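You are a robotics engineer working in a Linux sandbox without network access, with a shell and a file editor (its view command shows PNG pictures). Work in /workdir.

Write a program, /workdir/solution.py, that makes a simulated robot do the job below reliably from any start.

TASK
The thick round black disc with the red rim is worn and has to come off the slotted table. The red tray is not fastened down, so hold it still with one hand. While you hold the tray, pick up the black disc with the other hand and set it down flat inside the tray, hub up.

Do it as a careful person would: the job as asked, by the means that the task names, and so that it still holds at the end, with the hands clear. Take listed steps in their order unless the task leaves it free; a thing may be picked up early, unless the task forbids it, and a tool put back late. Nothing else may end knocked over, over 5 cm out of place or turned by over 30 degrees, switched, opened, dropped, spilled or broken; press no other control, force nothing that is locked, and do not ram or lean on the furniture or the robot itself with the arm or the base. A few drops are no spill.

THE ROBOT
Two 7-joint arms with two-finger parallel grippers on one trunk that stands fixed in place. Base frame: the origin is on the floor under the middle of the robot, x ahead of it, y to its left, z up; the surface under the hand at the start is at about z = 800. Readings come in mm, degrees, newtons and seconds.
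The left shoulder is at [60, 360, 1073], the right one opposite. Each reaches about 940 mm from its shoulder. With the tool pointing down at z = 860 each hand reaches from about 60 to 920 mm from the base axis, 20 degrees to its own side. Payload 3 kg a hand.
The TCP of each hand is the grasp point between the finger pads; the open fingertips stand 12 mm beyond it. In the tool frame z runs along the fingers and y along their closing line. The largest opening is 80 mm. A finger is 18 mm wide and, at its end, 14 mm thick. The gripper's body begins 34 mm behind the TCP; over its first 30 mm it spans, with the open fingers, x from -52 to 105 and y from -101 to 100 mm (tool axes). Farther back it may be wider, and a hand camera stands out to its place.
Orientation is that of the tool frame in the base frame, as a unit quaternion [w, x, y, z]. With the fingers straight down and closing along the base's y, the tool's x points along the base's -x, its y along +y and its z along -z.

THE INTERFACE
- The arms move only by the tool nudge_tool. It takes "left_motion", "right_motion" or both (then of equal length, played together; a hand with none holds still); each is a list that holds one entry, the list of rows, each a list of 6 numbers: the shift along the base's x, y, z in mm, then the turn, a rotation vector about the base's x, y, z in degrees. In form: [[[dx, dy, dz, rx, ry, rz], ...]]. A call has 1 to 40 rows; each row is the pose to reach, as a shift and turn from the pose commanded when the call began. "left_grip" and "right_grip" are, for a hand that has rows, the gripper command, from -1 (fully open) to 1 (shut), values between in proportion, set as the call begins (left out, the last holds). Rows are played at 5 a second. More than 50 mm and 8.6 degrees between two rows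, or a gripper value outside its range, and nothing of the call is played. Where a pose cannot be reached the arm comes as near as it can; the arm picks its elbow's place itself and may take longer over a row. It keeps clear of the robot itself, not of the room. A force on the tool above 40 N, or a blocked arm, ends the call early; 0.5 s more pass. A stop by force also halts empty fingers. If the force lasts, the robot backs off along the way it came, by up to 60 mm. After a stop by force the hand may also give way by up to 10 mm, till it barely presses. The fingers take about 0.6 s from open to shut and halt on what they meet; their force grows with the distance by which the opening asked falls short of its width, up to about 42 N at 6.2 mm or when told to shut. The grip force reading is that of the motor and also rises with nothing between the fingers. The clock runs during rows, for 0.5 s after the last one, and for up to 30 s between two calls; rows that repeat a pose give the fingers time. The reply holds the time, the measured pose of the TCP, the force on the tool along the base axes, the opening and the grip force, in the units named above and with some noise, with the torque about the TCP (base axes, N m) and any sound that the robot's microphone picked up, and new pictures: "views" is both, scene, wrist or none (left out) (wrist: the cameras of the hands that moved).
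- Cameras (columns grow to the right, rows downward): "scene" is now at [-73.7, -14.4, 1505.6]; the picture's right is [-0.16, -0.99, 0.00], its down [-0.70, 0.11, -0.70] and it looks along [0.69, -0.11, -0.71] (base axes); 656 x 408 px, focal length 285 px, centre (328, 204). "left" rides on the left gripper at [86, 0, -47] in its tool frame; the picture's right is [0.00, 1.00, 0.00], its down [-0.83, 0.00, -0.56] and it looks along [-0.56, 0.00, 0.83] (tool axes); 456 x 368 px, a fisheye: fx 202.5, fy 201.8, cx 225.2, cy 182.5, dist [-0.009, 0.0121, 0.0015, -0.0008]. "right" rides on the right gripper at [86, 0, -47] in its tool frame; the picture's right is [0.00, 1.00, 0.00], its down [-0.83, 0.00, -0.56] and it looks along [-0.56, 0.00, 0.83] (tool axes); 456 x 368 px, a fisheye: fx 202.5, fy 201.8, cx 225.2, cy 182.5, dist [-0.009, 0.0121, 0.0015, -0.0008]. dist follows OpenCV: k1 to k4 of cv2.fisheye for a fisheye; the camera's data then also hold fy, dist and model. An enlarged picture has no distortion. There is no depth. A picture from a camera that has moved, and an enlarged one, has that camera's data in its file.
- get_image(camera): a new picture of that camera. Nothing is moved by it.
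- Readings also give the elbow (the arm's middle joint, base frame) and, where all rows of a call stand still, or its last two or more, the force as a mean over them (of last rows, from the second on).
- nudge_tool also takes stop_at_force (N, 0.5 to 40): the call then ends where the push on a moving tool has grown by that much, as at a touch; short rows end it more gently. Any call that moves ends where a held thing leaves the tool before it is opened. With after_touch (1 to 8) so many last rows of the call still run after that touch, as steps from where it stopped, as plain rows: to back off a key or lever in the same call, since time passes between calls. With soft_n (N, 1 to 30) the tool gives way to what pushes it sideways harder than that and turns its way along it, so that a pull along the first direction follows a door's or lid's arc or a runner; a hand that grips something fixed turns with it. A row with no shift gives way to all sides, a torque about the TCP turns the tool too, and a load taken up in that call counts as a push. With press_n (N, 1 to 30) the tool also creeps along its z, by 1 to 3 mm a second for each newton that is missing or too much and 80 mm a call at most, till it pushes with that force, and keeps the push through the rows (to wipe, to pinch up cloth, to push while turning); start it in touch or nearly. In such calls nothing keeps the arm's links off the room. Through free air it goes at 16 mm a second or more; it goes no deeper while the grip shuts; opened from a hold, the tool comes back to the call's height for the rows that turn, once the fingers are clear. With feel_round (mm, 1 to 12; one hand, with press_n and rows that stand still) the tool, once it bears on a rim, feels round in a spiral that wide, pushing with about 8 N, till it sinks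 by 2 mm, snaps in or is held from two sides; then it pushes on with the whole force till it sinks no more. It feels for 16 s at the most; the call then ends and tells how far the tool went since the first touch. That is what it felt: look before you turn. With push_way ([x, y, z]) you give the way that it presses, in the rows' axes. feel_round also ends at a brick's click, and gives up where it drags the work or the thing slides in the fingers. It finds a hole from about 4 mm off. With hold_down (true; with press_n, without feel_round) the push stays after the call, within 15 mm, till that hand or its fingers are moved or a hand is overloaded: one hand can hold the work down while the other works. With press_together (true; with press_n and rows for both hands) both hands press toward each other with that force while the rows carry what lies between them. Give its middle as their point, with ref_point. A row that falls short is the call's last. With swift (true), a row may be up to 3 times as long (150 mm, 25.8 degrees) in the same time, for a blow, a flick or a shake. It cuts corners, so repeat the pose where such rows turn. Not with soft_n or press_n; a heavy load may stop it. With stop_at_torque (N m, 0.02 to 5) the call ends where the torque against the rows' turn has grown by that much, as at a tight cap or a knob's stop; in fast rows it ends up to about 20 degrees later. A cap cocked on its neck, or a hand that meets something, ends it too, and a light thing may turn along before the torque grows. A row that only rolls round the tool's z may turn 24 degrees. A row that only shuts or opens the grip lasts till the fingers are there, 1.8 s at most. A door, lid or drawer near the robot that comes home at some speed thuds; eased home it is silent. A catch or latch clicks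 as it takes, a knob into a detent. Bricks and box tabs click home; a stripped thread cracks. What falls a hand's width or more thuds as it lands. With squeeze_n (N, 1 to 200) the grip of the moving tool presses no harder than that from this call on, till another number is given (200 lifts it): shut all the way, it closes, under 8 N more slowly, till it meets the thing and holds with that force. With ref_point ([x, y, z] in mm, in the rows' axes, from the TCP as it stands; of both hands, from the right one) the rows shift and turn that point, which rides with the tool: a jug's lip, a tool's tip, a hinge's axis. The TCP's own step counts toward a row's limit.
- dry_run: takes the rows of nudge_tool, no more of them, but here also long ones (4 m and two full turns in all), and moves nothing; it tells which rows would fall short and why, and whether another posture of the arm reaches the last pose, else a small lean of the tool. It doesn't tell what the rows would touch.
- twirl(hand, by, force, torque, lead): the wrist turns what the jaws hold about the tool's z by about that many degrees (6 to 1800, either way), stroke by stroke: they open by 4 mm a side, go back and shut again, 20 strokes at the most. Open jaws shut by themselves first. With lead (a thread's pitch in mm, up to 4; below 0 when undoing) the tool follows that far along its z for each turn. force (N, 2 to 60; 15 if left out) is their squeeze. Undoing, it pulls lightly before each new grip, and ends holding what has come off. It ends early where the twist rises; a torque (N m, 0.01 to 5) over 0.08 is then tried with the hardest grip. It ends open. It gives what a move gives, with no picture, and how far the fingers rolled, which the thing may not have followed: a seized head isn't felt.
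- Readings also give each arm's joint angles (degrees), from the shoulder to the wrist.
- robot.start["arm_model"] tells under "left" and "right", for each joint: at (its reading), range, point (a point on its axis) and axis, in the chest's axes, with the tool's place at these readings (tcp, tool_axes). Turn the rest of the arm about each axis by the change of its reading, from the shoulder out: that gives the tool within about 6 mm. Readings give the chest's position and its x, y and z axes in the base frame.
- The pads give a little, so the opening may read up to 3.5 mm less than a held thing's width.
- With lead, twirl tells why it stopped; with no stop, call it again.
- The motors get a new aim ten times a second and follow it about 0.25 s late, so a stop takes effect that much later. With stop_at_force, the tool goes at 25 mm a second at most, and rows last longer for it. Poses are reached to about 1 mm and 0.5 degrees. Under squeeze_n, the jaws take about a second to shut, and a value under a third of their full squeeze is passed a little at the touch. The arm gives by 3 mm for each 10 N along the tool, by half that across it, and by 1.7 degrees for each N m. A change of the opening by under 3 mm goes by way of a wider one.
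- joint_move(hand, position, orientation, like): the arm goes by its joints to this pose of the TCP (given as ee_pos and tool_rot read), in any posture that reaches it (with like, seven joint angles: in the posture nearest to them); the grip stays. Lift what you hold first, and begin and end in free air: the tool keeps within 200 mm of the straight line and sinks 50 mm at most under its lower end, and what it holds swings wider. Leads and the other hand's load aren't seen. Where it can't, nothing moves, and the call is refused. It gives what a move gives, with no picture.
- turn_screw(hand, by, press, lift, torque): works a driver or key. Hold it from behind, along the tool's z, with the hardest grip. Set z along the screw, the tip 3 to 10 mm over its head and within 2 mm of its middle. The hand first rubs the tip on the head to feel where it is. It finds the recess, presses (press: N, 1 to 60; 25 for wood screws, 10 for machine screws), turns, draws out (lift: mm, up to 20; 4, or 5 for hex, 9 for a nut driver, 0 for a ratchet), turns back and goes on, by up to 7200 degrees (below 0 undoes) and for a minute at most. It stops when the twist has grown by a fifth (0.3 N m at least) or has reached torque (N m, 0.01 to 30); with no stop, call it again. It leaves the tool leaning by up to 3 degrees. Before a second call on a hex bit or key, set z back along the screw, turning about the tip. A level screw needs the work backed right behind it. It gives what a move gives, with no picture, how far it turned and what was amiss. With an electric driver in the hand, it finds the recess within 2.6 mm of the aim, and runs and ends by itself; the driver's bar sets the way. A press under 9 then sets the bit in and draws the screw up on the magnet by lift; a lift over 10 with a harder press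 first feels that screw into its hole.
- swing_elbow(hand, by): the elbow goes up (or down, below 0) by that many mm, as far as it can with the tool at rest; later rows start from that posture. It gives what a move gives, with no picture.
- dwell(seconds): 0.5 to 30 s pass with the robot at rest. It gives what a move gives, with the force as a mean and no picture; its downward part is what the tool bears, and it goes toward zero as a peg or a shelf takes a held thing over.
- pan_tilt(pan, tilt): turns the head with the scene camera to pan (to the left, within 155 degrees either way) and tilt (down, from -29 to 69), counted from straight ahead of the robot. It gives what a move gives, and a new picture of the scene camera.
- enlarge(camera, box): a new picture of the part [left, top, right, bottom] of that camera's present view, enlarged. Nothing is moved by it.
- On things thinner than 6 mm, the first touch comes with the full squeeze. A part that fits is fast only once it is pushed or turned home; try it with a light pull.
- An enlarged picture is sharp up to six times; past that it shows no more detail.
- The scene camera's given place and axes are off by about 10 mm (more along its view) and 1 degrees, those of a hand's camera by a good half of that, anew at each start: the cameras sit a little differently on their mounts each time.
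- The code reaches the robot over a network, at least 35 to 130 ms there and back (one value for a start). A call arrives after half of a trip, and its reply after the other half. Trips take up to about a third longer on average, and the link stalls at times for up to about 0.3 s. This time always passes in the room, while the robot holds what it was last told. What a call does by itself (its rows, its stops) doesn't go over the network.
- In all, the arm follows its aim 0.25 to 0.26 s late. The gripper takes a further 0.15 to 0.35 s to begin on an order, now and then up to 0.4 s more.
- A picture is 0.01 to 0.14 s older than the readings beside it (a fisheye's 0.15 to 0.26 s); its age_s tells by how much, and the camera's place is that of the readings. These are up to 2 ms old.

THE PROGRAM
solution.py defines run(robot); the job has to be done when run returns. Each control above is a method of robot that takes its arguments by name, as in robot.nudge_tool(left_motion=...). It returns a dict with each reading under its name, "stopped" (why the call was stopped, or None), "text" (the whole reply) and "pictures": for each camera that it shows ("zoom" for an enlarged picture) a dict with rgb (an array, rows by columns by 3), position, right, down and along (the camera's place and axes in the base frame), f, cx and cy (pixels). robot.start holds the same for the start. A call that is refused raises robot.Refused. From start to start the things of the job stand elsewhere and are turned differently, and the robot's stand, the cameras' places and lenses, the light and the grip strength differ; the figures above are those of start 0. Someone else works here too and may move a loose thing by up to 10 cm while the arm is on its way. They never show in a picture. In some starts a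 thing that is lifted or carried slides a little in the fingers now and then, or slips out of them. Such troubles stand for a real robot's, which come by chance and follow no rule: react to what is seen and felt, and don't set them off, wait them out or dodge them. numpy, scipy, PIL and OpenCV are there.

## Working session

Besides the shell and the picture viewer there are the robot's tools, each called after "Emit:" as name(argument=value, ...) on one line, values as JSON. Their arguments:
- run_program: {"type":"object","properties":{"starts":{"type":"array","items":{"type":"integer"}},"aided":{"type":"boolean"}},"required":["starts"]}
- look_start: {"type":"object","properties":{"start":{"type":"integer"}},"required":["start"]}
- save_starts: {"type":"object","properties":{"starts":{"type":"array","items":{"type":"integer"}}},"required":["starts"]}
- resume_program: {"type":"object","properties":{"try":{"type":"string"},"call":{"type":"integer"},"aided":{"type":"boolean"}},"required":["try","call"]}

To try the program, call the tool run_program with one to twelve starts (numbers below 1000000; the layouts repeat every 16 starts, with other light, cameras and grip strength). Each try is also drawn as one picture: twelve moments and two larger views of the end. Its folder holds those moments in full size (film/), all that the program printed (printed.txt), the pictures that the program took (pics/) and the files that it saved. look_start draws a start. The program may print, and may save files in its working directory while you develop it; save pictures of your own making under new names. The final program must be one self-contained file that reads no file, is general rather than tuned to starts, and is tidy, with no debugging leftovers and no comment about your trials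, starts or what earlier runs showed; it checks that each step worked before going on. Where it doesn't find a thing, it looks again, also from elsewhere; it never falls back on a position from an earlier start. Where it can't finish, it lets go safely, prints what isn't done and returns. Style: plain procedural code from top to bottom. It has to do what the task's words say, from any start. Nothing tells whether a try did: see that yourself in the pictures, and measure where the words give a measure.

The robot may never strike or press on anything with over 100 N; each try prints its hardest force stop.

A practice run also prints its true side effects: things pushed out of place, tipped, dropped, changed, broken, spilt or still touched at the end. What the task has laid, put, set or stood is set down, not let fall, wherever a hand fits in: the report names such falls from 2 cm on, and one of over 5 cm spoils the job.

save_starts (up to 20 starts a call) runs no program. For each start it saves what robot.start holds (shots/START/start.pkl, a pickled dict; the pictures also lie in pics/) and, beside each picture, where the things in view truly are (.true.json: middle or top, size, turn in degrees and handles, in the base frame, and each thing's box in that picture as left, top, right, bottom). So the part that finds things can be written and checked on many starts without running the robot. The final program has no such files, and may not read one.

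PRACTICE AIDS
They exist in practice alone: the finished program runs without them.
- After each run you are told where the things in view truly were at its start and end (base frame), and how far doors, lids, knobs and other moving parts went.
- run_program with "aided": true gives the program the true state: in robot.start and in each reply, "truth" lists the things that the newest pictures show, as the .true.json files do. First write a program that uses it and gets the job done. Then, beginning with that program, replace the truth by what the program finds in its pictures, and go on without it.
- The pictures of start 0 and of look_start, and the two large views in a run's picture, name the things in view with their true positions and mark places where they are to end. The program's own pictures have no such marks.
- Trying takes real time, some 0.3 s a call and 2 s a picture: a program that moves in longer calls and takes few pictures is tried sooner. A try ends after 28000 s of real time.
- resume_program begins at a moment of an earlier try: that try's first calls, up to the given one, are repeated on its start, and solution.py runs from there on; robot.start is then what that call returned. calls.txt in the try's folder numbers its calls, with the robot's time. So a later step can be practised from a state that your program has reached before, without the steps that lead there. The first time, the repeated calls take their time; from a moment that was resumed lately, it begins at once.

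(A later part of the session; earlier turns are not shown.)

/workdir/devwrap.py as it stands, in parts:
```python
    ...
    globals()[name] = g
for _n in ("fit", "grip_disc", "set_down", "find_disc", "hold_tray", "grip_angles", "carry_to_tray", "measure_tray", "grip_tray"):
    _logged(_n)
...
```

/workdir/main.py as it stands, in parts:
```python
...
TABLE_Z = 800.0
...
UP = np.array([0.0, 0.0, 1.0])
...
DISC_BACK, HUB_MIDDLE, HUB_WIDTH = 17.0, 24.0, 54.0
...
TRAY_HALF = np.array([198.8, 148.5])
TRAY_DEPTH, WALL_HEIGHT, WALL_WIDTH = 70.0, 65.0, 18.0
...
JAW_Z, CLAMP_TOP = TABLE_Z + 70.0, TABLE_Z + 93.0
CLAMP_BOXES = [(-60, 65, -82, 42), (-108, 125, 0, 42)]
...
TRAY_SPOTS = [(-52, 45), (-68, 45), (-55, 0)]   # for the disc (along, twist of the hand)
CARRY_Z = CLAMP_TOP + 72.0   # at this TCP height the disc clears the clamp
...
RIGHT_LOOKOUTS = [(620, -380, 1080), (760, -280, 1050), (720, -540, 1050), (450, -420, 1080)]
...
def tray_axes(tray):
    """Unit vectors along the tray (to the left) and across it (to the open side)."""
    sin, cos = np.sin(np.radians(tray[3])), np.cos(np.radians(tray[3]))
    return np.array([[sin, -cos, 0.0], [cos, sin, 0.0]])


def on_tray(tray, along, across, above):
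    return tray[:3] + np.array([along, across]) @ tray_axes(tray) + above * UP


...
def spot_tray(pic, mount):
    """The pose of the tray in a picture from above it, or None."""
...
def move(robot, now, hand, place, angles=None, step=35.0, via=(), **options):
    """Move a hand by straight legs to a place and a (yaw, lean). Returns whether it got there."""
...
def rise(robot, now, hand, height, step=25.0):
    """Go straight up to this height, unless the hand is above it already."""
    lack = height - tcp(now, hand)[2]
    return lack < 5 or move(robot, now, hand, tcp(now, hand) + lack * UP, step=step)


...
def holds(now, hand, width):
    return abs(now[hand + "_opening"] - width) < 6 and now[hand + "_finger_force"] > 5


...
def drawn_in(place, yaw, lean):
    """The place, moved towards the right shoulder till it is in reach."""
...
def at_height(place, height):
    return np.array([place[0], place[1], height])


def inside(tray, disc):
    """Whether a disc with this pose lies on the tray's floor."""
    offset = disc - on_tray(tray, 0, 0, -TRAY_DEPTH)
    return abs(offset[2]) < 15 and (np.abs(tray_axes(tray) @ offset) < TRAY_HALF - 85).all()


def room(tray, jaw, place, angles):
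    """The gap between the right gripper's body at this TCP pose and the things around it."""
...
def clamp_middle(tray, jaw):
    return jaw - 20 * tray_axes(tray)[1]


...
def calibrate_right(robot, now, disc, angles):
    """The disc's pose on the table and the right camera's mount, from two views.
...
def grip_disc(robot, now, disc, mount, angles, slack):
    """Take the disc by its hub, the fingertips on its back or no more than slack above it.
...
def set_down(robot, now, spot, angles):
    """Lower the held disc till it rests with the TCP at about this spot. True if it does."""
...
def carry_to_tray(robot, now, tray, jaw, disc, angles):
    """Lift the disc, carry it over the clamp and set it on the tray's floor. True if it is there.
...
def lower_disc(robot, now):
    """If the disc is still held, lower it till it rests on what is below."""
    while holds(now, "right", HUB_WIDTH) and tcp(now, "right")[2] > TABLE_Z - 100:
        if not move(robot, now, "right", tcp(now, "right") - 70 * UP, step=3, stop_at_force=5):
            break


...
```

```bash
cd /workdir && sed -n '1,52p' main.py; echo ...; sed -n '/^def spot_jaw/,$p' main.py; awk 'length>100' main.py
```

```text
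"""Hold the red tray with the left hand and set the black disc into it with the right hand.

Lengths are in mm, angles in degrees, places in the base frame.
A disc pose is (x, y, z of its underside). A tray pose is (x, y, z of its rim, heading), the
heading being the direction across the tray from the table's side to the open side.
A mount is the error of a hand camera's given place and axes (shift, rotation vector).
"""
import cv2
import numpy as np
from scipy.optimize import least_squares
from scipy.spatial.transform import Rotation

TABLE_Z = 800.0
RIGHT_SHOULDER = np.array([60.0, -360.0, 1073.0])
LEAST_YAW = {"left": -180.0, "right": -90.0}   # each wrist turns through 360 degrees from here
UP = np.array([0.0, 0.0, 1.0])

# The disc: radius and height of its lower edge, its upper edge and the washer on its hub.
DISC_FOOT, DISC_EDGE, DISC_WASHER = (74.8, 1.5), (72.2, 16.5), (12.4, 31.3)
DISC_BACK, HUB_MIDDLE, HUB_WIDTH = 17.0, 24.0, 54.0

# The tray: half its outer length and width, its depth, the height and thickness of its walls.
TRAY_HALF = np.array([198.8, 148.5])
TRAY_DEPTH, WALL_HEIGHT, WALL_WIDTH = 70.0, 65.0, 18.0

# The clamp at the table's edge: the height of its blue jaw and of its top, and the boxes that its
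# body and its front plate fill, from the jaw (least and most along, least and most across).
JAW_Z, CLAMP_TOP = TABLE_Z + 70.0, TABLE_Z + 93.0
CLAMP_BOXES = [(-60, 65, -82, 42), (-108, 125, 0, 42)]
TABLE_EDGE = 32.0

# How far the fingers reach beyond the TCP; points under the gripper's body and camera (tool frame).
FINGERTIP = 12.0
HAND_POINTS = np.array([(x, y, -34.0) for x in (-45, 0, 35) for y in range(-100, 101, 25)]
                       + [(x, y, -34.0) for x in (70, 105) for y in (-30, 0, 30)])

# Views of the tray that calibrate the left camera (along, across, twist of the hand, lean).
TRAY_VIEWS = [(-65, 40, -90, 0), (75, 40, -270, 0), (0, 20, -180, 25)]
HOLD_SPOT = (190.0, 100.0)   # on the left end wall, near the open corner (along, across)
TRAY_SPOTS = [(-52, 45), (-68, 45), (-55, 0)]   # for the disc (along, twist of the hand)
CARRY_Z = CLAMP_TOP + 72.0   # at this TCP height the disc clears the clamp
PARKING = np.array([520.0, -330.0, TABLE_Z + 250])
TRAY_TRIES, DISC_TRIES = 6, 16
MOUNT_SPREAD = [4.0, 4.0, 12.0, 0.6, 0.6, 0.6]

# Places from which a hand's camera searches for a thing that is not in view.
LEFT_LOOKOUTS = [(520, 100, 1100), (650, 150, 1080), (420, 0, 1100), (500, 300, 1100)]
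RIGHT_LOOKOUTS = [(620, -380, 1080), (760, -280, 1050), (720, -540, 1050), (450, -420, 1080)]


# ---------------------------------------------------------------- cameras

...
def spot_jaw(pics, mount, tray):
    """The place of the clamp's blue jaw, or None."""
    places = []
    for pic in pics:
        colours, grid = plan_view(pic, mount, JAW_Z, 4.0)
        blue = colours[..., 2] > 1.4 * colours[..., 0] + 10
        blue &= np.linalg.norm(grid - tray[:3], axis=2) < 380
        if blue.sum() > 150:
            places.append(np.median(grid[blue], axis=0))
    return np.mean(places, axis=0) if places else None


# ---------------------------------------------------------------- the disc

def ring(count):
    angles = np.linspace(0, 2 * np.pi, count, endpoint=False)
    return np.c_[np.cos(angles), np.sin(angles), np.zeros(count)]


def disc_outline(pose, place):
    """72 points on the disc's silhouette, then 24 round its washer; normals point to the light.

    The pose's last two numbers tilt the disc about its hub.
    """
    out, small = ring(72), ring(24)
    tilt = Rotation.from_rotvec([*pose[3:], 0], degrees=True)
    foot, edge, washer = (
        pose[:3] + HUB_MIDDLE * UP + tilt.apply(radius * ways + (height - HUB_MIDDLE) * UP)
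        for (radius, height), ways in ((DISC_FOOT, out), (DISC_EDGE, out), (DISC_WASHER, small)))
    slopes = [((p - place) * out).sum(axis=1) / (place[2] - p[:, 2]) for p in (foot, edge)]
    silhouette = np.where((slopes[0] > slopes[1])[:, None], foot, edge)
    return np.vstack([silhouette, washer]), np.vstack([out, -0.4 * small])


def disc_fits(mark):
    """Whether the silhouette and the washer both agree with a disc that lies hub up.

    Before a dark background less of the silhouette shows; then the washer has to be plain.
    """
    return any(borne_out(mark, slice(0, 72), outer, 20) and borne_out(mark, slice(72, 96), *inner)
               for outer, inner in ((0.55, (0.4, 0)), (0.42, (0.8, 12))))


def fit_disc(pic, mount, guess, spread, reaches):
    """The place of a disc that lies about level and about where guessed, or None."""
    for tilt in (0, 4):
        pose, _, marks = fit([pic], [np.r_[guess, 0, 0]], mount, disc_outline, brightness,
                             [*spread, tilt, tilt], reaches=reaches)
        if disc_fits(marks[0]):
            return pose[:3]
    return None


def spot_disc(pic, mount, level):
    """The pose of the disc on a surface at this level, or None: a dark round patch that fits."""
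    cell = 4.0
    colours, grid = plan_view(pic, mount, level + DISC_BACK, cell)
    light = cv2.GaussianBlur(np.log(brightness(colours) + 10), (3, 3), 0)
    contrast = []
    for way in ring(24)[:, :2]:
        near, mid, far = (np.roll(light, -np.round(way * r / cell).astype(int), (0, 1))
                          for r in (35, 60, 98))
        contrast.append(np.clip((far - np.maximum(near, mid)) / 0.6, 0, 1))
    score = np.nansum(contrast, axis=0) / np.maximum(np.isfinite(contrast).sum(axis=0), 18)
    score = cv2.GaussianBlur(score, (7, 7), 0)
    washers, _ = plan_view(pic, mount, level + DISC_WASHER[1], cell)
    washers = cv2.GaussianBlur(np.nan_to_num(washers.min(axis=2)), (0, 0), 8 / cell)
    spread = [30, 30, 2 if mount.any() else 15]
    for _ in range(3):
        best = np.unravel_index(score.argmax(), score.shape)
        if score[best] < 0.35:
            break
        distance = np.linalg.norm(grid - grid[best], axis=2)
        middle = np.unravel_index((washers * (distance < 30)).argmax(), score.shape)
        disc = fit_disc(pic, mount, grid[middle] - DISC_BACK * UP, spread, (16, 9, 6, 5))
        if disc is not None:
            return disc
        score[distance < 50] = 0
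    return None


# ---------------------------------------------------------------- moving

def attitude(yaw, lean):
    """Fingers down, turned by yaw about the vertical; a lean raises the camera's side."""
    return Rotation.from_euler("ZY", [yaw, 180 + lean], degrees=True)


def tcp(now, hand):
    return np.array(now[hand + "_ee_pos"], float)


def tool_attitude(now, hand):
    return Rotation.from_quat(np.roll(now[hand + "_tool_rot"], -1))


def move(robot, now, hand, place, angles=None, step=35.0, via=(), **options):
    """Move a hand by straight legs to a place and a (yaw, lean). Returns whether it got there."""
    held = tool_attitude(now, hand)
    axes = held.as_matrix()
    least = LEAST_YAW[hand]
    yaw = (np.degrees(np.arctan2(-axes[0, 1], axes[1, 1])) - least) % 360 + least
    first = np.array([yaw, np.degrees(np.arcsin(axes[2, 0]))])
    turn = np.zeros(2) if angles is None else np.asarray(angles) - first
    corners = np.array([tcp(now, hand), *via, place]) - tcp(now, hand)
    way = np.r_[0, np.cumsum(np.linalg.norm(np.diff(corners, axis=0), axis=1))]
    count = int(min(38, 1 + max(way[-1] / step, np.linalg.norm(turn) / 7.5)))
    rows = []
    for part in np.r_[np.arange(1, count + 1) / count, 1, 1]:
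        shift = [np.interp(part * way[-1], way, values) for values in corners.T]
        spin = (attitude(*(first + part * turn)) * held.inv()).as_rotvec(degrees=True)
        rows.append(np.r_[shift, spin].tolist())
    now.update(robot.nudge_tool(**{hand + "_motion": [rows]}, **options))
    askew = np.degrees((attitude(*(first + turn)) * tool_attitude(now, hand).inv()).magnitude())
    return not now["stopped"] and np.linalg.norm(tcp(now, hand) - place) < 8 and askew < 4


def rise(robot, now, hand, height, step=25.0):
    """Go straight up to this height, unless the hand is above it already."""
    lack = height - tcp(now, hand)[2]
    return lack < 5 or move(robot, now, hand, tcp(now, hand) + lack * UP, step=step)


def look(robot, now, hand, place, angles=None):
    """Move a hand and return its camera's picture from there."""
    move(robot, now, hand, np.asarray(place, float), angles, views="wrist")
    return now["pictures"][hand]


def set_grip(robot, now, hand, grip, **options):
    """Open (-1) or shut (1) the fingers, with the hand at rest."""
    now.update(robot.nudge_tool(**{hand + "_motion": [[[0.0] * 6] * 6], hand + "_grip": grip},
                                **options))


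def holds(now, hand, width):
    return abs(now[hand + "_opening"] - width) < 6 and now[hand + "_finger_force"] > 5


def in_reach(place, yaw, lean):
    """Whether the right arm gets its TCP there without being fully stretched."""
    fingers = attitude(yaw, lean).apply(UP)
    back = RIGHT_SHOULDER - (place - 207 * fingers)
    along = back @ fingers
    return np.hypot(along, np.linalg.norm(back - along * fingers) - 88) < 705


def drawn_in(place, yaw, lean):
    """The place, moved towards the right shoulder till it is in reach."""
    way = (RIGHT_SHOULDER - place) * [1, 1, 0]
    for part in np.linspace(0, 0.5, 41):
        if in_reach(place + part * way, yaw, lean):
            break
    return place + part * way


def hover(robot, now, place, angles, **options):
    """Bring the right hand as near to a place as it reaches; it turns first and leans after."""
    if angles[1] > 0:
        move(robot, now, "right", drawn_in(place, angles[0], 0), (angles[0], 0))
    return move(robot, now, "right", drawn_in(place, *angles), angles, **options)


# ---------------------------------------------------------------- holding the tray

def find_tray(robot, now):
    """A rough pose of the tray, from the pictures at hand or else from the lookouts."""
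    for pic in now["pictures"].values():
        tray = rough_tray(pic, np.zeros(6))
        if tray is not None:
            return tray
    for place in LEFT_LOOKOUTS:
        tray = rough_tray(look(robot, now, "left", place, (0, 0)), np.zeros(6))
        if tray is not None:
            return tray
    return None


def measure_tray(robot, now, tray):
    """The tray's pose, the clamp's jaw and the left camera's mount from several views, or None."""
    pics, guesses = [], []
    for along, across, twist, lean in TRAY_VIEWS:
        place = on_tray(tray, along, across, 290)
        pics.append(look(robot, now, "left", place, (tray[3] + twist, lean)))
        guesses.append(spot_tray(pics[-1], np.zeros(6)))
        if guesses[-1] is None:
            return None
    tray, mount, marks = fit(pics, guesses, np.zeros(6), tray_outline, paleness, [30, 30, 30, 5])
    jaw = spot_jaw(pics, mount, tray)
    if jaw is None or not all(tray_fits(mark) for mark in marks):
        return None
    return tray, jaw, mount


def grip_tray(robot, now, tray, mount):
    """Pinch the tray's left end wall. Returns the pose of the held tray, or None."""
    angles = (tray[3] - 180, 0)
    move(robot, now, "left", on_tray(tray, *HOLD_SPOT, 200), angles, left_grip=-1)
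    pic = look(robot, now, "left", on_tray(tray, *HOLD_SPOT, 55), angles)
    tray, _, marks = fit([pic], [tray], mount, tray_outline, paleness, [5, 5, 0, 0.3],
                         reaches=(12, 6, 5))
    if not tray_fits(marks[0]):
        return None
    if not move(robot, now, "left", on_tray(tray, *HOLD_SPOT, -9), angles, stop_at_force=4):
        return None
    set_grip(robot, now, "left", 1, squeeze_n=30, views="wrist")
    _, _, marks = fit([now["pictures"]["left"]], [tray], mount, tray_outline, paleness,
                      [2, 2, 0, 0], reaches=(10,))
    in_place = borne_out(marks[0], slice(30, 60), least=4)
    return tray if in_place and holds(now, "left", WALL_WIDTH) else None


def release_tray(robot, now):
    set_grip(robot, now, "left", -1)
    rise(robot, now, "left", TABLE_Z + 200)


def hold_tray(robot, now):
    """Find the tray and take hold of it. Returns what measure_tray does, or None."""
    for _ in range(TRAY_TRIES):
        rough = find_tray(robot, now)
        if rough is None:
            return None
        measured = measure_tray(robot, now, rough)
        if measured is None:
            continue
        tray, jaw, mount = measured
        tray = grip_tray(robot, now, tray, mount)
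        if tray is not None:
            return tray, jaw, mount
        release_tray(robot, now)
        look(robot, now, "left", LEFT_LOOKOUTS[0], (0, 0))
    return None


# ---------------------------------------------------------------- moving the disc

def at_height(place, height):
    return np.array([place[0], place[1], height])


def inside(tray, disc):
    """Whether a disc with this pose lies on the tray's floor."""
    offset = disc - on_tray(tray, 0, 0, -TRAY_DEPTH)
    return abs(offset[2]) < 15 and (np.abs(tray_axes(tray) @ offset) < TRAY_HALF - 85).all()


def room(tray, jaw, place, angles):
    """The gap between the right gripper's body at this TCP pose and the things around it."""
    points = place + attitude(*angles).apply(HAND_POINTS)
    along, across = tray_axes(tray) @ (points - tray[:3]).T
    jaw_along, jaw_across = tray_axes(tray) @ (jaw - tray[:3])
    gaps = [np.max([jaw_along + box[0] - along, along - jaw_along - box[1],
                    jaw_across + box[2] - across, across - jaw_across - box[3],
                    points[:, 2] - CLAMP_TOP], axis=0) for box in CLAMP_BOXES]
    if place[2] < TABLE_Z:
        length, width = TRAY_HALF - WALL_WIDTH
        gaps += [across - jaw_across - TABLE_EDGE, length - np.abs(along), width - across,
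                 np.maximum(HOLD_SPOT[0] - 110 - along, HOLD_SPOT[1] - 50 - across)]
    return np.min(gaps)


def grip_angles(disc, tray, jaw):
    """The (yaw, lean) pairs that reach the hub and leave room for the hand, best first."""
    hub, rated = disc + 30 * UP, []
    for twist in np.arange(-202.5, 113, 22.5):
        yaw = tray[3] + twist
        leans = [lean for lean in range(0, 41, 5)
                 if in_reach(hub, yaw, lean) and in_reach(hub + 45 * UP, yaw, lean)]
        if leans and LEAST_YAW["right"] + 10 < yaw < LEAST_YAW["right"] + 350:
            gap = room(tray, jaw, hub, (yaw, leans[0]))
            if gap > -5:
                rated.append((leans[0] - min(gap, 30) + abs(twist - 20) / 20, (yaw, leans[0])))
    return [angles for _, angles in sorted(rated)]


def clamp_middle(tray, jaw):
    return jaw - 20 * tray_axes(tray)[1]


def supported(disc, tray, jaw):
    """Whether a disc with this pose lies on the table, in the tray or on top of the clamp."""
    on_clamp = np.linalg.norm((disc - clamp_middle(tray, jaw))[:2]) < 105
    return inside(tray, disc) or abs(disc[2] - (CLAMP_TOP if on_clamp else TABLE_Z)) < 40


def find_disc(robot, now, mount, tray, jaw):
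    """The disc, from where the hand is or else from the lookouts, or None."""
    views = [(tcp(now, "right"), None)] + [(place, (0, 0)) for place in RIGHT_LOOKOUTS]
    views += [(at_height(jaw, CLAMP_TOP + 140), (tray[3], 0)), (on_tray(tray, -70, 20, 260), (0, 0))]
    for place, angles in views:
        pic = look(robot, now, "right", place, angles)
        for level in (TABLE_Z, tray[2] - TRAY_DEPTH, CLAMP_TOP):
            disc = spot_disc(pic, mount, level)
            if disc is not None and supported(disc, tray, jaw):
                return disc
    return None


def calibrate_right(robot, now, disc, angles):
    """The disc's pose on the table and the right camera's mount, from two views.

    If they do not agree, the pose is None and the mount zero.
    """
    pics, guesses = [], []
    for view in ((angles[0] - 140 if angles[0] > 60 else angles[0] + 140, 0), angles):
        if not hover(robot, now, at_height(disc, CARRY_Z), view, views="wrist"):
            return None, np.zeros(6)
        pics.append(now["pictures"]["right"])
        disc = spot_disc(pics[-1], np.zeros(6), TABLE_Z)
        if disc is None:
            return None, np.zeros(6)
        guesses.append(np.r_[disc, 0, 0])
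    pose, mount, marks = fit(pics, guesses, np.zeros(6), disc_outline, brightness,
                             [30, 30, 2, 0, 0], pose=np.r_[disc[:2], TABLE_Z, 0, 0])
    return (pose[:3], mount) if all(disc_fits(mark) for mark in marks) else (None, np.zeros(6))


def follow_disc(pic, mount, disc):
    """The disc's pose brought up to date, or None if it is no longer about there."""
    return fit_disc(pic, mount, disc, [10, 10, 3], (15, 8, 5))


def grip_disc(robot, now, disc, mount, angles, slack):
    """Take the disc by its hub, the fingertips on its back or no more than slack above it.

    Returns the pose of the held disc, or None.
    """
    above = at_height(disc, max(CARRY_Z, disc[2] + 100))
    rise(robot, now, "right", above[2])
    if not (hover(robot, now, above, angles, right_grip=-1)
            and move(robot, now, "right", disc + 75 * UP, angles, stop_at_force=4, views="wrist")):
        return None
    disc = follow_disc(now["pictures"]["right"], mount, disc)
    if disc is None or not move(robot, now, "right", disc + 62 * UP, angles, stop_at_force=4):
        return None
    move(robot, now, "right", disc + 18 * UP, angles, step=3, stop_at_force=3, views="wrist")
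    touch = tcp(now, "right")
    disc = follow_disc(now["pictures"]["right"], mount, disc)
    if disc is None or np.linalg.norm((disc - touch)[:2]) > 6:
        return None
    if touch[2] > disc[2] + DISC_BACK + FINGERTIP + angles[1] / 10 + slack:
        return None
    move(robot, now, "right", at_height(disc, touch[2] + 0.7), angles)
    set_grip(robot, now, "right", 1)
    return disc if holds(now, "right", HUB_WIDTH) else None


def set_down(robot, now, spot, angles):
    """Lower the held disc till it rests with the TCP at about this spot. True if it does."""
    if tcp(now, "right")[2] > spot[2] + 50 and \
            not move(robot, now, "right", spot + 45 * UP, angles, step=30):
        return False
    move(robot, now, "right", spot - 20 * UP, angles, step=3, stop_at_force=5)
    return (bool(now["stopped"]) and holds(now, "right", HUB_WIDTH)
            and abs(tcp(now, "right")[2] - spot[2]) < 16)


def carry_to_tray(robot, now, tray, jaw, disc, angles):
    """Lift the disc, carry it over the clamp and set it on the tray's floor. True if it is there.

    If it slides in the fingers, or no spot in the tray can be reached, it is put back.
    """
    start, opening = tcp(now, "right"), now["right_opening"]
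    if inside(tray, disc):
        move(robot, now, "right", start + 15 * UP, angles, step=10)
        return holds(now, "right", HUB_WIDTH) and set_down(robot, now, start, angles)
    above = drawn_in(at_height(start, max(CARRY_Z, start[2] + 30)), *angles)
    lifted = at_height(start, min(above[2], start[2] + 80))
    move(robot, now, "right", above, angles, step=20, via=[lifted])
    front = tray_axes(tray)[1] @ (jaw - tray[:3]) + CLAMP_BOXES[0][3]
    across = (front + TRAY_HALF[1] - WALL_WIDTH) / 2 - 4
    via = [at_height(clamp_middle(tray, jaw), CARRY_Z)]
    if abs(now["right_opening"] - opening) < 0.6:
        for along, twist in TRAY_SPOTS:
            turned = (tray[3] + twist, angles[1])
            spot = on_tray(tray, along, across, start[2] - disc[2] - TRAY_DEPTH)
            if move(robot, now, "right", at_height(spot, CARRY_Z), turned, step=45, via=via) \
                    and set_down(robot, now, spot, turned):
                return True
            if not holds(now, "right", HUB_WIDTH):
                return False
            rise(robot, now, "right", CARRY_Z)
            via = []
        move(robot, now, "right", above, angles)
    if holds(now, "right", HUB_WIDTH):
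        move(robot, now, "right", at_height(start, min(lifted[2], start[2] + 45)), angles,
             via=[lifted])
    return False


def lower_disc(robot, now):
    """If the disc is still held, lower it till it rests on what is below."""
    while holds(now, "right", HUB_WIDTH) and tcp(now, "right")[2] > TABLE_Z - 100:
        if not move(robot, now, "right", tcp(now, "right") - 70 * UP, step=3, stop_at_force=5):
            break


def release_disc(robot, now):
    set_grip(robot, now, "right", -1)
    rise(robot, now, "right", max(CARRY_Z, tcp(now, "right")[2] + 40))


def move_disc(robot, now, tray, jaw):
    """Get the disc into the held tray. Returns what went wrong, or None."""
    mount, placed, failed, unseen = np.zeros(6), False, 0, 0
    for _ in range(DISC_TRIES):
        disc = find_disc(robot, now, mount, tray, jaw)
        unseen = unseen + 1 if disc is None else 0
        if unseen == 2:
            return "no disc lying flat and hub up was found"
        if disc is None:
            continue
        if placed and inside(tray, disc):
            return None
        if not holds(now, "left", WALL_WIDTH):
            return "the hold on the tray was lost"
        choices = grip_angles(disc, tray, jaw)
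        if inside(tray, disc) and failed >= min(4, 2 * len(choices)):
            return "the disc fell into the tray; it lies flat there, but was not set down"
        if not choices:
            return "the disc lies where the hand cannot get at it"
        angles = choices[failed % len(choices)]
        if not mount.any():
            disc, mount = calibrate_right(robot, now, disc, angles)
        if disc is not None:
            disc = grip_disc(robot, now, disc, mount, angles, min(3 + 2 * failed, 9))
        failed = failed + 1 if disc is None else 0
        placed = disc is not None and carry_to_tray(robot, now, tray, jaw, disc, angles)
        if not placed:
            lower_disc(robot, now)
        if disc is not None and not holds(now, "right", HUB_WIDTH):
            print("The disc slipped out of the fingers.")
        release_disc(robot, now)
    return None if placed else "the disc could not be moved into the held tray"


def do_job(robot, now):
    """Returns what went wrong, or None."""
    held = hold_tray(robot, now)
    if held is None:
        return "the tray could not be found and held, so the disc was left alone"
    tray, jaw, left_mount = held
    trouble = move_disc(robot, now, tray, jaw)
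    move(robot, now, "right", PARKING, (90, 0))
    release_tray(robot, now)
    if trouble is not None:
        return trouble
    for along in (0, -60):
        pic = look(robot, now, "left", on_tray(tray, along, 60, 250))
        disc = spot_disc(pic, left_mount, tray[2] - TRAY_DEPTH)
        if disc is not None and inside(tray, disc):
            return None
    return "the last look did not show the disc flat in the tray"


def run(robot):
    now = dict(robot.start)
    try:
        trouble = do_job(robot, now)
    except robot.Refused as refusal:
        trouble = f"a move was refused ({refusal})"
        lower_disc(robot, now)
        release_disc(robot, now)
        release_tray(robot, now)
    print(f"Not done: {trouble}." if trouble else "Done: the disc lies in the tray, hub up.")
    views += [(at_height(jaw, CLAMP_TOP + 140), (tray[3], 0)), (on_tray(tray, -70, 20, 260), (0, 0))]
```

```bash
cd /workdir && grep -h " left .*reach" runs/01*/log.txt | cut -c1-220 | head; python3 - <<'E'
s=open('main.py').read()
def rep(a,b):
    global s
    assert s.count(a)==1,a
    s=s.replace(a,b)
rep('''        guesses.append(spot_tray(pics[-1], np.zeros(6)))
        if guesses[-1] is None:
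            return None
''','''        tray = spot_tray(pics[-1], np.zeros(6))
        if tray is None:
            return None
        guesses.append(tray)
''')
rep('''        place = on_tray(tray, along, across, 290)
''','''        place = at_height(on_tray(tray, along, across, 0), TABLE_Z + 240)
''')
rep('''def at_height(place, height):
    return np.array([place[0], place[1], height])


''','')
rep('''def tcp(now, hand):''','''def at_height(place, height):
    return np.array([place[0], place[1], height])


def tcp(now, hand):''')
rep('''    views = [(tcp(now, "right"), None)] + [(place, (0, 0)) for place in RIGHT_LOOKOUTS]
    views += [(at_height(jaw, CLAMP_TOP + 140), (tray[3], 0)), (on_tray(tray, -70, 20, 260), (0, 0))]
''','''    views = [(tcp(now, "right"), None),
             *[(place, (0, 0)) for place in RIGHT_LOOKOUTS],
             (at_height(jaw, CLAMP_TOP + 140), (tray[3], 0)),
             (on_tray(tray, -70, 20, 260), (0, 0))]
''')
rep('''    """The disc's pose on the table and the right camera's mount, from two views.

    If they do not agree, the pose is None and the mount zero.
    """
''','''    """The disc's pose on the table and the right camera's mount from two views, or None."""
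''')
s=s.replace("return None, np.zeros(6)\n","return None\n")
rep("else (None, np.zeros(6))","else None")
rep('''        if not mount.any():
            disc, mount = calibrate_right(robot, now, disc, angles)
        if disc is not None:
            disc = grip_disc(robot, now, disc, mount, angles, min(3 + 2 * failed, 9))
''','''        if abs(disc[2] - TABLE_Z) < 40 and (failed >= 3 or not mount.any()):
            disc, mount = calibrate_right(robot, now, disc, angles) or (disc, mount)
        slack = min(3 + 2 * failed, 9)
        disc = grip_disc(robot, now, disc, mount, angles, slack) if mount.any() else None
''')
a=s.index('def set_down('); b=s.index('def lower_disc(')
s=s[:a]+'''def set_down(robot, now, spot, angles):
    """Lower the held disc till it rests with the TCP at about this spot. True if it does."""
    move(robot, now, "right", spot - 20 * UP, angles, step=3, stop_at_force=5)
    return (bool(now["stopped"]) and holds(now, "right", HUB_WIDTH)
            and abs(tcp(now, "right")[2] - spot[2]) < 16)


def place_in_tray(robot, now, tray, jaw, height, lean):
    """Carry the lifted disc over the clamp and set it on the tray's floor. True if it is there.

    height is that of the TCP above the disc's underside.
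    """
    front = tray_axes(tray)[1] @ (jaw - tray[:3]) + CLAMP_BOXES[0][3]
    across = (front + TRAY_HALF[1] - WALL_WIDTH) / 2 - 4
    via = [at_height(clamp_middle(tray, jaw), CARRY_Z)]
    for along, twist in TRAY_SPOTS:
        spot, angles = on_tray(tray, along, across, height - TRAY_DEPTH), (tray[3] + twist, lean)
        care = {} if room(tray, jaw, spot + 45 * UP, angles) > 5 else {"stop_at_force": 5}
        if (move(robot, now, "right", at_height(spot, CARRY_Z), angles, step=45, via=via)
                and move(robot, now, "right", spot + 45 * UP, angles, step=30, **care)
                and set_down(robot, now, spot, angles)):
            return True
        if not holds(now, "right", HUB_WIDTH):
            break
        rise(robot, now, "right", CARRY_Z)
        via = []
    return False


def carry_disc(robot, now, tray, jaw, disc, angles):
    """Lift the gripped disc and set it down in the tray. True if it is there.

    If it slides in the fingers, or finds no rest in the tray, it is brought back.
    """
    start, opening = tcp(now, "right"), now["right_opening"]
    if inside(tray, disc):
        move(robot, now, "right", start + 15 * UP, angles, step=10)
        return holds(now, "right", HUB_WIDTH) and set_down(robot, now, start, angles)
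    above = drawn_in(at_height(start, max(CARRY_Z, start[2] + 30)), *angles)
    lifted = at_height(start, min(above[2], start[2] + 45))
    firm = (move(robot, now, "right", above, angles, step=20, via=[lifted])
            and abs(now["right_opening"] - opening) < 0.6)
    if firm and place_in_tray(robot, now, tray, jaw, start[2] - disc[2], angles[1]):
        return True
    if holds(now, "right", HUB_WIDTH):
        move(robot, now, "right", lifted, angles, via=[above])
    return False


'''+s[b:]
rep("carry_to_tray(robot","carry_disc(robot")
rep('''CLAMP_BOXES = [(-60, 65, -82, 42), (-108, 125, 0, 42)]
TABLE_EDGE = 32.0
''','''CLAMP_BOXES = [(-60, 65, -82, 42), (-108, 125, 0, 42)]
TABLE_EDGE = 32.0   # across, from the jaw
''')
open('main.py','w').write(s)
E
sed -i 's/"carry_to_tray"/"carry_disc"/' devwrap.py; sed -i 's/carry_to_tray/carry_disc/g' dropwrap.py
awk 'length>100' main.py; python3 - <<'E'
from main import *
tray=np.array([614,16,754,137.]); jaw=on_tray(tray,-48,-144,116)
for lean in (0,20,30,35,40):
  print(lean,[ (round(room(tray,jaw,on_tray(tray,a,10,-40+45),(137+t,lean))),round(room(tray,jaw,on_tray(tray,a,10,-40),(137+t,lean)))) for a,t in TRAY_SPOTS])
E
```

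```text
0 [(17, 17), (10, 10), (7, 7)]
20 [(12, 12), (4, 4), (25, 25)]
30 [(10, 10), (3, 3), (26, 26)]
35 [(10, 10), (2, 2), (26, 26)]
40 [(10, 10), (2, 2), (26, 26)]
```

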